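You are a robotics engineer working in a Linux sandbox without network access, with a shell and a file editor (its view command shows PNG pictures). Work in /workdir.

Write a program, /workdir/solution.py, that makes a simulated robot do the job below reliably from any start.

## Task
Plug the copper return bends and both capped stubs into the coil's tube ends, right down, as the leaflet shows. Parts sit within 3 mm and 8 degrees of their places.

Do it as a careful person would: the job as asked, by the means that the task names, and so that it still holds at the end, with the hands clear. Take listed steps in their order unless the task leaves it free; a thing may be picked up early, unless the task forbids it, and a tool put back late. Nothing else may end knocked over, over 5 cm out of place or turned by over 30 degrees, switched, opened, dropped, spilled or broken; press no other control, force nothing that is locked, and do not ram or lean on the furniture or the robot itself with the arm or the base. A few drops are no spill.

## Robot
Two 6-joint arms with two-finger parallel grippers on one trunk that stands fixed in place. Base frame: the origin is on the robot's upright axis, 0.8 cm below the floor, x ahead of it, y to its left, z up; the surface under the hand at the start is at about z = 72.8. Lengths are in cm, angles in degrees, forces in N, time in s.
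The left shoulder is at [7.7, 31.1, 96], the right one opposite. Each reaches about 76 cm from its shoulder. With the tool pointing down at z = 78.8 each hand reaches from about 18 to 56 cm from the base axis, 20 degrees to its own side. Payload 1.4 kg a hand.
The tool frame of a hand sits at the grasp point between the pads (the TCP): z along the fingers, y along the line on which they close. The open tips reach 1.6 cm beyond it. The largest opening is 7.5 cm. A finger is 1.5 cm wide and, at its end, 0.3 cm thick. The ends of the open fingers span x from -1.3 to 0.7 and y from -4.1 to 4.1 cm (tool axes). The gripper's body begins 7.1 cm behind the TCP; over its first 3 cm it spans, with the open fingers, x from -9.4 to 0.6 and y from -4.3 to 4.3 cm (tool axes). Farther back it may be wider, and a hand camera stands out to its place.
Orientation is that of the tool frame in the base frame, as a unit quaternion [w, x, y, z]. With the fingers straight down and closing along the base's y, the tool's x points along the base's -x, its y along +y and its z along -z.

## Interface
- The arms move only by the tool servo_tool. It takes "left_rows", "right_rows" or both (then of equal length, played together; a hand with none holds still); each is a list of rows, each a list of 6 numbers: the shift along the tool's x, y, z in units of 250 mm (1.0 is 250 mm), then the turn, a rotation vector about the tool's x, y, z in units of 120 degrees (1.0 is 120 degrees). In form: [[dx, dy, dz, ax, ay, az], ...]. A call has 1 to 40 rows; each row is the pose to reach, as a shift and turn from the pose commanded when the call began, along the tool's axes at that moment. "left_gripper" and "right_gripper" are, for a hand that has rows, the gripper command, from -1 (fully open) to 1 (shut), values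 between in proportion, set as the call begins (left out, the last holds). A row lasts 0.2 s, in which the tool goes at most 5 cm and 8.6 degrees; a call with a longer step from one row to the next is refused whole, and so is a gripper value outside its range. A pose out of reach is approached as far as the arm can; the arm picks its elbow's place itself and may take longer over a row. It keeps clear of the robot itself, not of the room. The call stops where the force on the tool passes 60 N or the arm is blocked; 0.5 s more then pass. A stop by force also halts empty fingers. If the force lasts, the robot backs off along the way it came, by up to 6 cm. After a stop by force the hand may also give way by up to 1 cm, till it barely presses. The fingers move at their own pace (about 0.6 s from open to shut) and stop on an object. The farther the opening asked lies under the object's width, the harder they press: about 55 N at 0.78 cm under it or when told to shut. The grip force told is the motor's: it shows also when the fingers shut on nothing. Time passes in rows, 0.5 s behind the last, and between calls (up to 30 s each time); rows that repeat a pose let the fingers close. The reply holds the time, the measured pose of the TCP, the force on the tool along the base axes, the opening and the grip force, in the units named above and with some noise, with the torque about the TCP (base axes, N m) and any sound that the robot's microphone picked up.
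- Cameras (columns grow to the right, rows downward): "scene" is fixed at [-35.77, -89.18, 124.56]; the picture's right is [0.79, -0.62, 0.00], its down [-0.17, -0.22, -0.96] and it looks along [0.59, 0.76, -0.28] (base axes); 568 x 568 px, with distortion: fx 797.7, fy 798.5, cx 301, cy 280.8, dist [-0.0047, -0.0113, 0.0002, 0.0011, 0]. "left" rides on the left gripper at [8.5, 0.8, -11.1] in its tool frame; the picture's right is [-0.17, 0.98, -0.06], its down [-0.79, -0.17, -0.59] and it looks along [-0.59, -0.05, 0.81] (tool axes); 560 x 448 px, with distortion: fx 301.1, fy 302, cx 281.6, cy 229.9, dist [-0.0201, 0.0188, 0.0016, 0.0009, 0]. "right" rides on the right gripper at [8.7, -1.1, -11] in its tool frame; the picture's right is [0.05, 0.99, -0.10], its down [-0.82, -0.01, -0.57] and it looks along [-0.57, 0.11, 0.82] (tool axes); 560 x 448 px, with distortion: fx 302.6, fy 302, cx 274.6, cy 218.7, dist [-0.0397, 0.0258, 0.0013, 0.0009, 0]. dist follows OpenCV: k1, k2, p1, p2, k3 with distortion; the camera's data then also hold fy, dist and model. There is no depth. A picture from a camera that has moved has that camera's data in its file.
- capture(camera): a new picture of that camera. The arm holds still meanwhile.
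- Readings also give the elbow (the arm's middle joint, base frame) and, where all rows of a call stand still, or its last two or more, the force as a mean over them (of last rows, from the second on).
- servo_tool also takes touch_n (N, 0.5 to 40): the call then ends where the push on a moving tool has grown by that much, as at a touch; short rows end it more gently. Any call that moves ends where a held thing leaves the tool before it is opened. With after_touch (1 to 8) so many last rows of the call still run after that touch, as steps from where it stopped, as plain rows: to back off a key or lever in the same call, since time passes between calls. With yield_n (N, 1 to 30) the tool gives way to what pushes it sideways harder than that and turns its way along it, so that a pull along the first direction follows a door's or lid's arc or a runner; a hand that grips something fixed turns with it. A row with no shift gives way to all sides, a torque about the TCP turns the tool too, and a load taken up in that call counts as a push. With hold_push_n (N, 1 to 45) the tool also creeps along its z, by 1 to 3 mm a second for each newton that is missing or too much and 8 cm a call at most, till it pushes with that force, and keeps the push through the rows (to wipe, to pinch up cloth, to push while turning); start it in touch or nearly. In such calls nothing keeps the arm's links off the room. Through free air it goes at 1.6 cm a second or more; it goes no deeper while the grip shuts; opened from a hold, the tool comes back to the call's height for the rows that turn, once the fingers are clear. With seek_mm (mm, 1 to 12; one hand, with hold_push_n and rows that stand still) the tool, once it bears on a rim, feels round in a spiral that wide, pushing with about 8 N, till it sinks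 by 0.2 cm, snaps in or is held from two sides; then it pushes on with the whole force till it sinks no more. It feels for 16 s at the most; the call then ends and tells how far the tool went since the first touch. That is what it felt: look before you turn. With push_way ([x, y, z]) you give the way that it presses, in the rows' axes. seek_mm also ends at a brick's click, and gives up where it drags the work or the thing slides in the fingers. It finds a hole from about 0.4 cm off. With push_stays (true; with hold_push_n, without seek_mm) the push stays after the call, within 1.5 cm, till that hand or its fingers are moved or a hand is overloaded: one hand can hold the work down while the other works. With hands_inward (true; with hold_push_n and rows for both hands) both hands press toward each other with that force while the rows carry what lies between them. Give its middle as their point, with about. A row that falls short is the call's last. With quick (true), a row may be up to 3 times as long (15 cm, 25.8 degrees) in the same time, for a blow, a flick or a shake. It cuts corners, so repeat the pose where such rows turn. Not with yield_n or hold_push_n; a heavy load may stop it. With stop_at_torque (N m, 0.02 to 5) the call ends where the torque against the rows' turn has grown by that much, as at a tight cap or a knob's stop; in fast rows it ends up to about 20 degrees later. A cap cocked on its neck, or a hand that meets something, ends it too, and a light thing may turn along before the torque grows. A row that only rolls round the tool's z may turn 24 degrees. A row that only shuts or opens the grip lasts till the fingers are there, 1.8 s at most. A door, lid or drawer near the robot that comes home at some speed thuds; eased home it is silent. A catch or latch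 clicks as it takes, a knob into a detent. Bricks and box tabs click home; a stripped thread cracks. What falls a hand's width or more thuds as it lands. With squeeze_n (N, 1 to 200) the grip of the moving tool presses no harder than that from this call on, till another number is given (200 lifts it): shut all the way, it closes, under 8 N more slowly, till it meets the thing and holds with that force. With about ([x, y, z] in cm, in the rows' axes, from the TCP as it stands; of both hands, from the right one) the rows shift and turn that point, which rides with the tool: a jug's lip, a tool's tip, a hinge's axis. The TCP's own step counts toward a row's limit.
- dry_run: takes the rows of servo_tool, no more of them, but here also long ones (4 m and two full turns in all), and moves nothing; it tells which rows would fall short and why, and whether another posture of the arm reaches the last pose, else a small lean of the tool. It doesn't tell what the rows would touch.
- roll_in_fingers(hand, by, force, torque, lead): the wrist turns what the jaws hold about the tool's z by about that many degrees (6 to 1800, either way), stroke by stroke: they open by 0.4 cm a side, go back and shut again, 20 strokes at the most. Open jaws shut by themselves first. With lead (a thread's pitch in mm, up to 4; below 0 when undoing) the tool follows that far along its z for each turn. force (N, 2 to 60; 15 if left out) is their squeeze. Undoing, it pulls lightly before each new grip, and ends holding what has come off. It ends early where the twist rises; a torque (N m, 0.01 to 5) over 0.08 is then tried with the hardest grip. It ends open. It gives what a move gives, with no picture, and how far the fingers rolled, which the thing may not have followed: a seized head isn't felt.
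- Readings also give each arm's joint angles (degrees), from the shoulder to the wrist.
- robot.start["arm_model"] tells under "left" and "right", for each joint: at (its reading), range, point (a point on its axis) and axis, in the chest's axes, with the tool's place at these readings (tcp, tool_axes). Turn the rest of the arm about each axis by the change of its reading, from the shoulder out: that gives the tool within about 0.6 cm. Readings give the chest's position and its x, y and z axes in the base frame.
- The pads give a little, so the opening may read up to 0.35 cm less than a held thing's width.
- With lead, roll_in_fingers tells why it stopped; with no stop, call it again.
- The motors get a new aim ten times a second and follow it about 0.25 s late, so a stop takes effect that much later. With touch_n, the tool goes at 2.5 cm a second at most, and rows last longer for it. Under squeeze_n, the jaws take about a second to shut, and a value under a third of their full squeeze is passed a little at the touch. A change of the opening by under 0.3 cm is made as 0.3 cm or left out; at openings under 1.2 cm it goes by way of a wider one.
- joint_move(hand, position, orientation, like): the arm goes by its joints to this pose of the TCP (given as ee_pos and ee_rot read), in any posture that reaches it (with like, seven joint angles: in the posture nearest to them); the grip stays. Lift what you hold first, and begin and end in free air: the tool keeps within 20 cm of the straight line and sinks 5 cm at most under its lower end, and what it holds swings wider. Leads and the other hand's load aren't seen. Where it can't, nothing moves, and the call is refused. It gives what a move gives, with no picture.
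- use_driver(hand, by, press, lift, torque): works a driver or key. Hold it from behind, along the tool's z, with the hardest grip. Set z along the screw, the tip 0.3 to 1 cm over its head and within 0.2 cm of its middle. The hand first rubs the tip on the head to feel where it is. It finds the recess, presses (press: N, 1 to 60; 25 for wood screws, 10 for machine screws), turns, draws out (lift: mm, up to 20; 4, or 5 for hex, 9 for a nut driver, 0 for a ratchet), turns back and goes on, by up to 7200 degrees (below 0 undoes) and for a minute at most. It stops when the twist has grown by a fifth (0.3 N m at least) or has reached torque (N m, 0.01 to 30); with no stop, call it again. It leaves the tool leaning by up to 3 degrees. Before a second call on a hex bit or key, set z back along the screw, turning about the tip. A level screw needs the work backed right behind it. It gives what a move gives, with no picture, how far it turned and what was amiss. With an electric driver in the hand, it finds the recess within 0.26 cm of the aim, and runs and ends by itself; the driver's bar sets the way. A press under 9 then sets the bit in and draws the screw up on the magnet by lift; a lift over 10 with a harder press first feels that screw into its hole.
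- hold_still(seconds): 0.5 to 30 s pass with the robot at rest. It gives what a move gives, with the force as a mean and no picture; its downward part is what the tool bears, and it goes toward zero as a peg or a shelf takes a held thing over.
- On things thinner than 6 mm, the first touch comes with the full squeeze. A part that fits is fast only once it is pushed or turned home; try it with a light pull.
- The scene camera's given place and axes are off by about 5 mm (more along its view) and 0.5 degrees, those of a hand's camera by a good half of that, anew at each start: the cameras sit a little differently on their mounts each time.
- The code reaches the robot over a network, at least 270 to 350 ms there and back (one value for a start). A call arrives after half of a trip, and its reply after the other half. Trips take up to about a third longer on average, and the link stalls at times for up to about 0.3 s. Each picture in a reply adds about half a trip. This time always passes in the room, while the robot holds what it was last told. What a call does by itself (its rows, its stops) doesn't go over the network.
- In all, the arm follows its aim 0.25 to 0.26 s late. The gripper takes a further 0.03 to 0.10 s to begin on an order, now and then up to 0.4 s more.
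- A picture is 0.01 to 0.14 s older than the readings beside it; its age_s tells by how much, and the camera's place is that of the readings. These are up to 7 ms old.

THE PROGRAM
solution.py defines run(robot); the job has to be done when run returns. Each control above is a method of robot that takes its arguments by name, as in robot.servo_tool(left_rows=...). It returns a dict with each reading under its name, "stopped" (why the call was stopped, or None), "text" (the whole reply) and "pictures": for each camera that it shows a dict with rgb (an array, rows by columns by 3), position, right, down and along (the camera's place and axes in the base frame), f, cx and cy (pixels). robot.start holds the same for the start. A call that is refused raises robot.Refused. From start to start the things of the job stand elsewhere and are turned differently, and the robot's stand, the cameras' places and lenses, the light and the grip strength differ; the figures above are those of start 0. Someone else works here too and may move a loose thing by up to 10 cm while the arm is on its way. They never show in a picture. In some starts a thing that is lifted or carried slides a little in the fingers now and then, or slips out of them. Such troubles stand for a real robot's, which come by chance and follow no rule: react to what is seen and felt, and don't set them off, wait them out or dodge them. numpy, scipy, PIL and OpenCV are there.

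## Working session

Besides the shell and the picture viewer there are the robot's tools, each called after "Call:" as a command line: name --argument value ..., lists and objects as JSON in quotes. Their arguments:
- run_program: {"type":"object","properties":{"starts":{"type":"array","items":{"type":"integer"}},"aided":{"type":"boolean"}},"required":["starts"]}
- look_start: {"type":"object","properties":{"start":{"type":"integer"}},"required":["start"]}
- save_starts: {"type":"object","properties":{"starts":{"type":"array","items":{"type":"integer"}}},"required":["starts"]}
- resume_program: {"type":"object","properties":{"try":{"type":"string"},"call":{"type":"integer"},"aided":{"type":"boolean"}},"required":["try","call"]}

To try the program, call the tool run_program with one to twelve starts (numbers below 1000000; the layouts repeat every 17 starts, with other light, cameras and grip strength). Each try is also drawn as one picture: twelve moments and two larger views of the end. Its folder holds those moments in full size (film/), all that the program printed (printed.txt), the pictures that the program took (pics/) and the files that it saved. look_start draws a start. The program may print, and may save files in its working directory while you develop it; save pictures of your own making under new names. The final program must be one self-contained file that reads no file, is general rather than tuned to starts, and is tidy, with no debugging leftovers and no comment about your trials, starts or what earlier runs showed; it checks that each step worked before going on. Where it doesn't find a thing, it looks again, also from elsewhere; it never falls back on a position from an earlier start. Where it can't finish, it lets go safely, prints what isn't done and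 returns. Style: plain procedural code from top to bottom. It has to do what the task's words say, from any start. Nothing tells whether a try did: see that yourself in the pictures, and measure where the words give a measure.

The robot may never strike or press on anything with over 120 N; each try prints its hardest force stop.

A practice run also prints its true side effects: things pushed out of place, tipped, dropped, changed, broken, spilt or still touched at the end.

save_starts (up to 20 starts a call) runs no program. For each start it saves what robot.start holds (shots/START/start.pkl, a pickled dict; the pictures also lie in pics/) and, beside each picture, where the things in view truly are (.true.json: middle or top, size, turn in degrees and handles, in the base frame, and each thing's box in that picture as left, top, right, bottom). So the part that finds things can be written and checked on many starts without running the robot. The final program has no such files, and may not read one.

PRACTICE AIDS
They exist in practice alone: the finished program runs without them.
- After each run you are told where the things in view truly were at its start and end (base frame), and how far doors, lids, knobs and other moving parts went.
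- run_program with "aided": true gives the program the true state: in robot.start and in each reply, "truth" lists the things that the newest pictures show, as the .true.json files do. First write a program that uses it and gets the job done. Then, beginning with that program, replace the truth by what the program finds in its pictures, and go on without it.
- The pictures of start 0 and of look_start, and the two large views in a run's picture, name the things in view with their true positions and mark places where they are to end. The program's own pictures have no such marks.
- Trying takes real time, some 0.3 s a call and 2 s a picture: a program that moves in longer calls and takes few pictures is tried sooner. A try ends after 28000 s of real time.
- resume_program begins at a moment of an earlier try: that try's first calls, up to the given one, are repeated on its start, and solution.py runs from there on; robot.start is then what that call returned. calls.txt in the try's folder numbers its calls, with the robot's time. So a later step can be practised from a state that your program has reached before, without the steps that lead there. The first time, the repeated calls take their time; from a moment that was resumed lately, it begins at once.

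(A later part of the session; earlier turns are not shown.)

Call:
run_program --starts '[51,53,54,56,57,58,60,66]' --aided true

```text
start 51: the program ran to its end; ended at 1491 s after 660 calls; force stops 0; side effects: none; picture: runs/019_start51/film.png
truly, at the start (base frame, cm): return bend middle [34.7, 28.4, 75.5], turned 83.0 degrees; return bend middle [42.1, 32.6, 75.5], turned -10.0 degrees; return bend middle [44.1, 27.3, 75.5], turned 83.0 degrees; return bend middle [48.8, 26.8, 75.5], turned 84.0 degrees; return bend middle [29.9, -25.3, 74.7], turned -165.0 degrees; return bend middle [38.6, -18.5, 75.5], turned 83.0 degrees; return bend middle [43.3, -19.0, 75.5], turned 83.0 degrees; yellow capped inlet stub middle [29.5, -15.2, 77.2], turned 11.0 degrees; blue capped outlet stub middle [29.0, -19.5, 77.2], turned 61.0 degrees; evaporator coil middle [43.7, 4.1, 79.9], turned -97.0 degrees; coil job board middle [39.0, 4.7, 73.8], turned -97.0 degrees; coil leaflet middle [58.7, -11.3, 86.1], turned -97.0 degrees; sponge middle [44.9, -39.4, 74.5]; paint brush middle [57.5, 29.1, 73.6], turned -86.0 degrees; wire brush middle [67.1, 24.5, 74.7], turned -97.0 degrees
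truly, at the end (base frame, cm): return bend middle [42.9, 12.2, 86.9], turned -97.0 degrees; return bend middle [45.7, 10.0, 86.9], turned -97.0 degrees; return bend middle [44.8, 2.9, 86.9], turned 83.0 degrees; return bend middle [42.0, 5.1, 86.9], turned 83.0 degrees; return bend middle [41.1, -2.0, 86.9], turned 83.0 degrees; return bend middle [44.0, -4.2, 86.9], turned 83.0 degrees; return bend middle [48.5, -21.4, 74.5], turned 77.0 degrees; yellow capped inlet stub middle [29.5, -15.2, 77.2], turned 11.0 degrees; blue capped outlet stub middle [29.0, -19.5, 77.2], turned 61.0 degrees; sponge middle [45.0, -39.8, 74.5]; paint brush middle [57.5, 29.1, 73.6], turned -86.0 degrees; degreaser spray middle [70.8, -45.4, 86.3], turned -151.0 degrees
truly, parts that move: degreaser spray trigger turns from 0 (shut) to 20 (open) degrees: -0 at the start, -0 to -0 on the way, -0 at the end; long nose pliers handle turns from 0 (shut) to 35 (open) degrees: -0 at the start, -0 to -0 on the way, -0 at the end; bench scale tare button slides from 0 (shut) to 2 (open) mm: -0 at the start, -0 to -0 on the way, -0 at the end
Setback with 3 parts in: the part slipped out of the fingers.
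Setback with 5 parts in: the part slipped out of the fingers.
Setback with 6 parts in: the part slipped out of the fingers.
Setback with 6 parts in: a grip missed its part.
Setback with 6 parts in: no part can be gripped.
Setback with 6 parts in: no part can be gripped.
Setback with 6 parts in: no part can be gripped.
Setback with 6 parts in: no part can be gripped.
Not done: return bend in tube ends (7, 15).
Not done: blue capped outlet stub in tube ends (8,).
Not done: yellow capped inlet stub in tube ends (0,).
6 of 9 parts are in place.
calls 661 real 1753 cpu 222

start 53: the program ran to its end; ended at 2688 s after 991 calls; force stops 0; side effects: bend was dropped, not set down; picture: runs/019_start53/film.png
truly, at the start (base frame, cm): return bend middle [37.5, 26.6, 74.2], turned 95.0 degrees; return bend middle [42.2, 27.0, 74.2], turned 95.0 degrees; return bend middle [46.8, 27.5, 74.2], turned 95.0 degrees; return bend middle [51.5, 27.9, 74.2], turned 95.0 degrees; return bend middle [44.4, -23.5, 74.2], turned 24.0 degrees; return bend middle [43.4, -28.8, 73.4], turned -47.0 degrees; return bend middle [55.5, -17.7, 74.2], turned 95.0 degrees; yellow capped inlet stub middle [42.2, -11.9, 75.9], turned -92.0 degrees; blue capped outlet stub middle [39.4, -22.5, 75.9], turned 123.0 degrees; evaporator coil middle [51.2, 4.9, 78.6], turned -85.0 degrees; coil job board middle [46.5, 4.4, 72.5], turned -85.0 degrees
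truly, at the end (base frame, cm): return bend middle [49.4, 5.6, 85.6], turned 95.0 degrees; return bend middle [52.1, 11.1, 85.6], turned 94.0 degrees; return bend middle [48.9, 12.7, 85.6], turned 94.0 degrees; return bend middle [50.0, -1.5, 85.6], turned -85.0 degrees; return bend middle [53.2, -3.1, 85.6], turned 95.0 degrees; return bend middle [52.7, 4.0, 85.6], turned 95.0 degrees; yellow capped inlet stub middle [42.2, -11.9, 75.9], turned -92.0 degrees; blue capped outlet stub middle [39.4, -22.5, 75.9], turned 123.0 degrees; paint brush middle [60.6, 32.1, 72.5], turned -75.0 degrees; sponge middle [66.3, -42.3, 73.2]; long screwdriver middle [58.8, 60.8, 73.1], turned -81.0 degrees
truly, parts that move: long nose pliers handle turns from 0 (shut) to 35 (open) degrees: -0 at the start, -0 to -0 on the way, -0 at the end; degreaser spray trigger turns from 0 (shut) to 20 (open) degrees: -0 at the start, -0 to -0 on the way, -0 at the end
Setback with 1 parts in: the part slipped out of the fingers.
Setback with 5 parts in: the part slipped out of the fingers.
Setback with 5 parts in: a part is not where it was seen.
Setback with 6 parts in: no part for the next place was found.
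Setback with 6 parts in: no part for the next place was found.
Setback with 6 parts in: no part for the next place was found.
Setback with 6 parts in: no part for the next place was found.
Setback with 6 parts in: no part for the next place was found.
Setback with 6 parts in: no part for the next place was found.
Not done: return bend in tube ends (7, 15).
Not done: blue capped outlet stub in tube ends (8,).
Not done: yellow capped inlet stub in tube ends (0,).
6 of 9 parts are in place.
calls 992 real 3341 cpu 849

start 54: the program ran to its end; ended at 1014 s after 472 calls; force stops 0; side effects: none; picture: runs/019_start54/film.png
truly, at the start (base frame, cm): return bend middle [29.7, 30.7, 75.5], turned 12.0 degrees; return bend middle [34.9, 36.8, 75.5], turned 96.0 degrees; return bend middle [39.7, 37.3, 75.5], turned 96.0 degrees; return bend middle [45.4, 43.3, 75.1], turned -49.0 degrees; return bend middle [41.0, -18.0, 73.3], turned -24.0 degrees; return bend middle [44.5, -9.5, 75.5], turned 96.0 degrees; return bend middle [49.3, -9.0, 75.5], turned 96.0 degrees; yellow capped inlet stub middle [32.4, -3.5, 77.2], turned -48.0 degrees; blue capped outlet stub middle [34.4, -14.8, 77.2], turned -73.0 degrees; evaporator coil middle [44.5, 14.2, 80.0], turned -84.0 degrees; coil job board middle [39.7, 13.7, 73.7], turned -84.0 degrees; coil leaflet middle [61.0, 3.7, 86.0], turned -84.0 degrees; sponge middle [55.3, -26.5, 74.4]; paint brush middle [53.7, 41.8, 73.6], turned -85.0 degrees
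truly, at the end (base frame, cm): return bend middle [45.4, 20.7, 87.1], turned 95.0 degrees; return bend middle [34.6, 21.4, 74.2], turned -148.0 degrees; return bend middle [46.1, 13.4, 87.1], turned 96.0 degrees; return bend middle [42.1, 22.2, 87.1], turned -85.0 degrees; return bend middle [50.6, -16.5, 73.3], turned 77.0 degrees; return bend middle [42.8, 14.9, 87.1], turned 96.0 degrees; return bend middle [46.9, 6.1, 87.1], turned 96.0 degrees; yellow capped inlet stub middle [32.4, -3.5, 77.2], turned -48.0 degrees; blue capped outlet stub middle [34.5, -14.9, 77.2], turned -73.0 degrees; paint brush middle [53.7, 41.8, 73.6], turned -85.0 degrees; evaporator coil middle [44.5, 14.1, 80.0], turned -84.0 degrees; sponge middle [55.3, -26.5, 74.4]; wire brush middle [62.7, 39.1, 74.8], turned -84.0 degrees; coil job board middle [39.7, 13.7, 73.7], turned -84.0 degrees
truly, parts that move: degreaser spray trigger turns from 0 (shut) to 20 (open) degrees: -0 at the start, -0 to -0 on the way, -0 at the end; long nose pliers handle turns from 0 (shut) to 35 (open) degrees: -0 at the start, -0 to -0 on the way, -0 at the end
Setback with 4 parts in: the part slipped out of the fingers.
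Setback with 5 parts in: the part slipped out of the fingers.
Setback with 5 parts in: there is no clear way.
Setback with 5 parts in: there is no clear way.
Setback with 5 parts in: there is no clear way.
Setback with 5 parts in: there is no clear way.
Setback with 5 parts in: a part is not where it was seen.
Not done: return bend in tube ends (5, 6).
Not done: return bend in tube ends (7, 15).
Not done: blue capped outlet stub in tube ends (8,).
Not done: yellow capped inlet stub in tube ends (0,).
5 of 9 parts are in place.
calls 473 real 1319 cpu 172

start 56: the program ran to its end; ended at 2348 s after 949 calls; force stops 0; side effects: coil outlet was dropped, not set down; picture: runs/019_start56/film.png
truly, at the start (base frame, cm): return bend middle [41.4, 30.1, 74.2], turned 75.0 degrees; return bend middle [45.3, 29.8, 74.2], turned -59.0 degrees; return bend middle [51.5, 39.0, 74.2], turned 94.0 degrees; return bend middle [56.2, 39.3, 74.2], turned 94.0 degrees; return bend middle [51.6, -15.1, 73.4], turned -84.0 degrees; return bend middle [55.1, -7.2, 74.2], turned 94.0 degrees; return bend middle [61.0, -14.4, 73.4], turned 137.0 degrees; yellow capped inlet stub middle [43.2, -6.7, 75.9], turned -177.0 degrees; blue capped outlet stub middle [43.6, -12.8, 75.9], turned -17.0 degrees; evaporator coil middle [55.6, 16.0, 78.6], turned -86.0 degrees; coil job board middle [50.9, 15.7, 72.5], turned -86.0 degrees
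truly, at the end (base frame, cm): return bend middle [54.4, 9.6, 85.6], turned -86.0 degrees; return bend middle [53.9, 16.8, 85.6], turned -86.0 degrees; return bend middle [53.4, 24.0, 85.6], turned 94.0 degrees; return bend middle [56.7, 22.4, 85.6], turned 95.0 degrees; return bend middle [57.7, 8.0, 85.6], turned -86.0 degrees; return bend middle [57.2, 15.2, 85.6], turned 94.0 degrees; return bend middle [56.4, 3.4, 85.6], turned 154.0 degrees; yellow capped inlet stub middle [43.2, -6.7, 75.9], turned -177.0 degrees; blue capped outlet stub middle [63.1, 5.1, 72.7], turned 18.0 degrees; paint brush middle [64.7, 43.4, 72.4], turned -85.0 degrees
truly, parts that move: degreaser spray trigger turns from 0 (shut) to 20 (open) degrees: -0 at the start, -0 to -0 on the way, -0 at the end; long nose pliers handle turns from 0 (shut) to 35 (open) degrees: -0 at the start, -0 to -0 on the way, -0 at the end; bench scale tare button slides from 0 (shut) to 2 (open) mm: -0 at the start, -0 to -0 on the way, -0 at the end
Setback with 0 parts in: the part slipped out of the fingers.
Setback with 2 parts in: the part slipped out of the fingers.
Setback with 7 parts in: the part slipped out of the fingers.
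Setback with 7 parts in: no part can be gripped.
Setback with 7 parts in: no part for the next place was found.
Setback with 7 parts in: no part for the next place was found.
Setback with 7 parts in: no part for the next place was found.
Setback with 7 parts in: no part for the next place was found.
Not done: blue capped outlet stub in tube ends (8,).
Not done: yellow capped inlet stub in tube ends (0,).
7 of 9 parts are in place.
calls 950 real 3235 cpu 869

start 57: the program ran to its end; ended at 2385 s after 905 calls; force stops 0; side effects: bend on the floor; picture: runs/019_start57/film.png
truly, at the start (base frame, cm): return bend middle [39.2, 16.4, 74.5], turned 85.0 degrees; return bend middle [39.7, 21.6, 74.5], turned -6.0 degrees; return bend middle [47.8, 27.0, 72.3], turned -30.0 degrees; return bend middle [52.7, 22.0, 74.1], turned 93.0 degrees; return bend middle [40.3, -32.5, 74.5], turned 85.0 degrees; return bend middle [45.2, -32.9, 74.5], turned 85.0 degrees; return bend middle [50.2, -33.3, 74.5], turned 85.0 degrees; yellow capped inlet stub middle [35.5, -29.8, 76.3], turned -106.0 degrees; blue capped outlet stub middle [33.4, -36.9, 76.3], turned -54.0 degrees; evaporator coil middle [49.6, -8.8, 79.2], turned -95.0 degrees; coil job board middle [44.7, -8.5, 72.7], turned -95.0 degrees; coil leaflet middle [65.0, -23.6, 85.0], turned -95.0 degrees
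truly, at the end (base frame, cm): return bend middle [51.2, -9.9, 86.6], turned 86.0 degrees; return bend middle [51.8, -2.4, 86.6], turned -95.0 degrees; return bend middle [47.5, -15.3, 86.6], turned -95.0 degrees; return bend middle [48.7, -0.2, 86.6], turned 85.0 degrees; return bend middle [50.6, -17.4, 86.6], turned 85.0 degrees; return bend middle [48.1, -7.8, 86.6], turned 85.0 degrees; yellow capped inlet stub middle [35.5, -29.8, 76.3], turned -106.0 degrees; blue capped outlet stub middle [33.4, -36.9, 76.3], turned -54.0 degrees; thermostat dial middle [33.2, 82.9, 85.2], turned to -50.0 degrees (shut -50.0, open 50.0); sponge middle [61.7, -53.5, 73.3]; wiring loom middle [57.4, 74.2, 81.2]; degreaser spray trigger middle [72.2, -55.2, 94.2], turned to -0.0 degrees (shut 0.0, open 20.0); control box middle [39.2, 84.8, 80.4], turned 26.0 degrees
truly, parts that move: degreaser spray trigger turns from 0 (shut) to 20 (open) degrees: -0 at the start, -0 to -0 on the way, -0 at the end; long nose pliers handle turns from 0 (shut) to 35 (open) degrees: -0 at the start, -0 to -0 on the way, -0 at the end; thermostat dial turns from -50 (shut) to 50 (open) degrees: -50 at the start, -50 to -50 on the way, -50 at the end; fan selector turns from -45 (shut) to 45 (open) degrees: -45 at the start, -45 to -45 on the way, -45 at the end; fresh air lever slides from 0 (shut) to 45 (open) mm: 0 at the start, 0 to 0 on the way, 0 at the end
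Setback with 2 parts in: the part slipped out of the fingers.
Setback with 4 parts in: the part slipped out of the fingers.
Setback with 6 parts in: no part for the next place was found.
Setback with 6 parts in: no part for the next place was found.
Setback with 6 parts in: no part for the next place was found.
Setback with 6 parts in: no part for the next place was found.
Setback with 6 parts in: no part for the next place was found.
Setback with 6 parts in: no part for the next place was found.
Not done: return bend in tube ends (7, 15).
Not done: blue capped outlet stub in tube ends (8,).
Not done: yellow capped inlet stub in tube ends (0,).
6 of 9 parts are in place.
calls 906 real 3259 cpu 936

start 58: the program ran to its end; ended at 1954 s after 901 calls; force stops 0; side effects: none; picture: runs/019_start58/film.png
truly, at the start (base frame, cm): return bend middle [40.3, 14.6, 75.4], turned -42.0 degrees; return bend middle [44.2, 22.4, 75.4], turned 90.0 degrees; return bend middle [48.3, 28.9, 74.5], turned 16.0 degrees; return bend middle [54.7, 29.3, 74.5], turned -26.0 degrees; return bend middle [44.0, -25.3, 75.4], turned 90.0 degrees; return bend middle [48.9, -25.3, 75.4], turned 90.0 degrees; return bend middle [53.8, -25.3, 75.4], turned 90.0 degrees; yellow capped inlet stub middle [36.3, -20.7, 77.1], turned -159.0 degrees; blue capped outlet stub middle [39.2, -27.5, 77.1], turned -22.0 degrees
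truly, at the end (base frame, cm): return bend middle [51.3, -14.5, 87.2], turned -30.0 degrees; return bend middle [52.9, 5.0, 87.2], turned 90.0 degrees; return bend middle [49.7, -0.5, 87.2], turned -90.0 degrees; return bend middle [49.7, 6.9, 87.2], turned -90.0 degrees; return bend middle [49.7, -7.9, 87.2], turned 90.0 degrees; return bend middle [52.9, -9.8, 87.2], turned 89.0 degrees; return bend middle [52.9, -2.4, 87.2], turned 90.0 degrees; yellow capped inlet stub middle [49.7, 12.4, 88.9], turned -99.0 degrees; blue capped outlet stub middle [52.9, 10.5, 88.9], turned 1.0 degrees; sponge middle [62.1, -48.1, 74.3]; thermostat dial middle [27.9, 88.7, 86.1], turned to -50.0 degrees (shut -50.0, open 50.0)
truly, parts that move: degreaser spray trigger turns from 0 (shut) to 20 (open) degrees: -0 at the start, -0 to -0 on the way, -0 at the end; long nose pliers handle turns from 0 (shut) to 35 (open) degrees: -0 at the start, -0 to -0 on the way, -0 at the end; thermostat dial turns from -50 (shut) to 50 (open) degrees: -50 at the start, -50 to -50 on the way, -50 at the end
Setback with 0 parts in: the part slipped out of the fingers.
Setback with 1 parts in: the part slipped out of the fingers.
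Setback with 1 parts in: the part sits badly in the fingers.
Setback with 1 parts in: the part sits badly in the fingers.
Setback with 7 parts in: the part slipped out of the fingers.
9 of 9 parts are in place.
calls 902 real 2637 cpu 385

start 60: the program ran to its end; ended at 1481 s after 732 calls; force stops 0; side effects: none; picture: runs/019_start60/film.png
truly, at the start (base frame, cm): return bend middle [44.6, 8.5, 74.1], turned 91.0 degrees; return bend middle [52.9, 20.4, 74.1], turned 84.0 degrees; return bend middle [57.6, 19.9, 74.1], turned 84.0 degrees; return bend middle [48.0, -25.8, 74.1], turned 84.0 degrees; return bend middle [52.1, -32.2, 73.7], turned -52.0 degrees; return bend middle [57.4, -26.8, 74.1], turned 84.0 degrees; yellow capped inlet stub middle [41.4, -21.4, 75.7], turned 25.0 degrees; blue capped outlet stub middle [40.5, -31.9, 74.9], turned 112.0 degrees
truly, at the end (base frame, cm): return bend middle [55.2, -9.5, 85.5], turned 84.0 degrees; return bend middle [56.8, 4.8, 85.5], turned 84.0 degrees; return bend middle [59.7, 2.7, 85.5], turned 84.0 degrees; return bend middle [56.0, -2.4, 85.5], turned 84.0 degrees; return bend middle [58.1, -11.7, 85.5], turned 84.0 degrees; return bend middle [56.1, -16.0, 85.5], turned -36.0 degrees; return bend middle [58.9, -4.5, 85.5], turned 84.0 degrees; yellow capped inlet stub middle [57.3, 10.2, 87.2], turned 60.0 degrees; blue capped outlet stub middle [60.3, 8.1, 87.2], turned 119.0 degrees; sponge middle [64.9, -51.8, 73.0]
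truly, parts that move: long nose pliers handle turns from 0 (shut) to 35 (open) degrees: -0 at the start, -0 to -0 on the way, -0 at the end; degreaser spray trigger turns from 0 (shut) to 20 (open) degrees: -0 at the start, -0 to -0 on the way, -0 at the end; bench scale tare button slides from 0 (shut) to 2 (open) mm: -0 at the start, -0 to -0 on the way, -0 at the end
Setback with 2 parts in: the part slipped out of the fingers.
Setback with 6 parts in: the part slipped out of the fingers.
Setback with 6 parts in: a grip missed its part.
9 of 9 parts are in place.
calls 733 real 1915 cpu 221

start 66: the program ran to its end; ended at 2227 s after 827 calls; force stops 0; side effects: bend was dropped, not set down; picture: runs/019_start66/film.png
truly, at the start (base frame, cm): return bend middle [35.5, 2.2, 73.9], turned -98.0 degrees; return bend middle [43.2, 14.7, 73.9], turned 83.0 degrees; return bend middle [48.0, 14.1, 73.9], turned 83.0 degrees; return bend middle [52.8, 13.5, 73.9], turned 83.0 degrees; return bend middle [37.4, -32.5, 73.9], turned 83.0 degrees; return bend middle [41.8, -38.3, 73.9], turned 157.0 degrees; return bend middle [47.0, -33.7, 73.9], turned 83.0 degrees; yellow capped inlet stub middle [33.9, -25.0, 75.6], turned -10.0 degrees; blue capped outlet stub middle [30.3, -38.8, 74.7], turned 123.0 degrees; evaporator coil middle [47.5, -9.8, 78.5], turned -97.0 degrees; coil job board middle [42.7, -9.2, 72.1], turned -97.0 degrees; coil leaflet middle [62.4, -25.2, 84.4], turned -97.0 degrees; sponge middle [50.3, -50.9, 72.8]
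truly, at the end (base frame, cm): return bend middle [49.9, -3.5, 85.6], turned 83.0 degrees; return bend middle [47.0, -1.3, 85.6], turned 83.0 degrees; return bend middle [46.1, -8.7, 85.6], turned 84.0 degrees; return bend middle [49.0, -10.9, 85.6], turned -97.0 degrees; return bend middle [48.1, -18.3, 85.6], turned 83.0 degrees; yellow capped inlet stub middle [33.9, -25.0, 75.6], turned -10.0 degrees; blue capped outlet stub middle [30.3, -38.8, 74.7], turned 123.0 degrees; sponge middle [50.3, -50.9, 72.8]; thermostat dial middle [35.1, 82.5, 84.6], turned to -50.0 degrees (shut -50.0, open 50.0); degreaser spray trigger middle [70.1, -55.9, 93.7], turned to -0.0 degrees (shut 0.0, open 20.0); coil leaflet middle [62.4, -25.2, 84.4], turned -97.0 degrees; wiring loom middle [58.9, 72.8, 80.6]; control box middle [41.2, 84.2, 79.9], turned 24.0 degrees; fresh air lever middle [46.7, 86.5, 92.6], slid to 0.0 (shut 0.0, open 4.5); fan selector middle [35.6, 87.4, 84.6], turned to -45.0 degrees (shut -45.0, open 45.0)
truly, parts that move: degreaser spray trigger turns from 0 (shut) to 20 (open) degrees: -0 at the start, -0 to -0 on the way, -0 at the end; thermostat dial turns from -50 (shut) to 50 (open) degrees: -50 at the start, -50 to -50 on the way, -50 at the end; fan selector turns from -45 (shut) to 45 (open) degrees: -45 at the start, -45 to -45 on the way, -45 at the end; long nose pliers handle turns from 0 (shut) to 35 (open) degrees: -0 at the start, -0 to -0 on the way, -0 at the end; fresh air lever slides from 0 (shut) to 45 (open) mm: 0 at the start, 0 to 0 on the way, 0 at the end
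Setback with 1 parts in: the part slipped out of the fingers.
Setback with 1 parts in: the part slipped out of the fingers.
Setback with 5 parts in: no part can be gripped.
Setback with 5 parts in: no part can be gripped.
Setback with 5 parts in: no part can be gripped.
Setback with 5 parts in: no part can be gripped.
Setback with 5 parts in: no part can be gripped.
Setback with 5 parts in: no part for the next place was found.
Not done: return bend in tube ends (5, 6).
Not done: return bend in tube ends (7, 15).
Not done: blue capped outlet stub in tube ends (8,).
Not done: yellow capped inlet stub in tube ends (0,).
5 of 9 parts are in place.
calls 828 real 2957 cpu 814
```

```bash
cd /workdir && ls && wc -l src/*.py && ls runs | tail -40 && df -h . | tail -1
```

```text
dev
pics
runs
shots
solution.py
src
src_015
start0
v
  286 src/a_base.py
  418 src/b_vision.py
  294 src/c_motion.py
  146 src/d_survey.py
  126 src/e_parts.py
  123 src/f_plan.py
  241 src/g_handle.py
   71 src/h_run.py
 1705 total
015_start12
015_start13
015_start14
015_start16
015_start3
015_start5
015_start6
015_start8
015_start9
016_start18
016_start19
016_start20
016_start21
016_start22
016_start24
016_start26
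016_start27
016_start28
016_start31
016_start32
016_start34
017_start21
018_start35
018_start38
018_start39
018_start40
018_start42
018_start43
018_start44
018_start46
018_start47
018_start50
019_start51
019_start53
019_start54
019_start56
019_start57
019_start58
019_start60
019_start66
/dev/vda        252G   20G   62G  25% /
```

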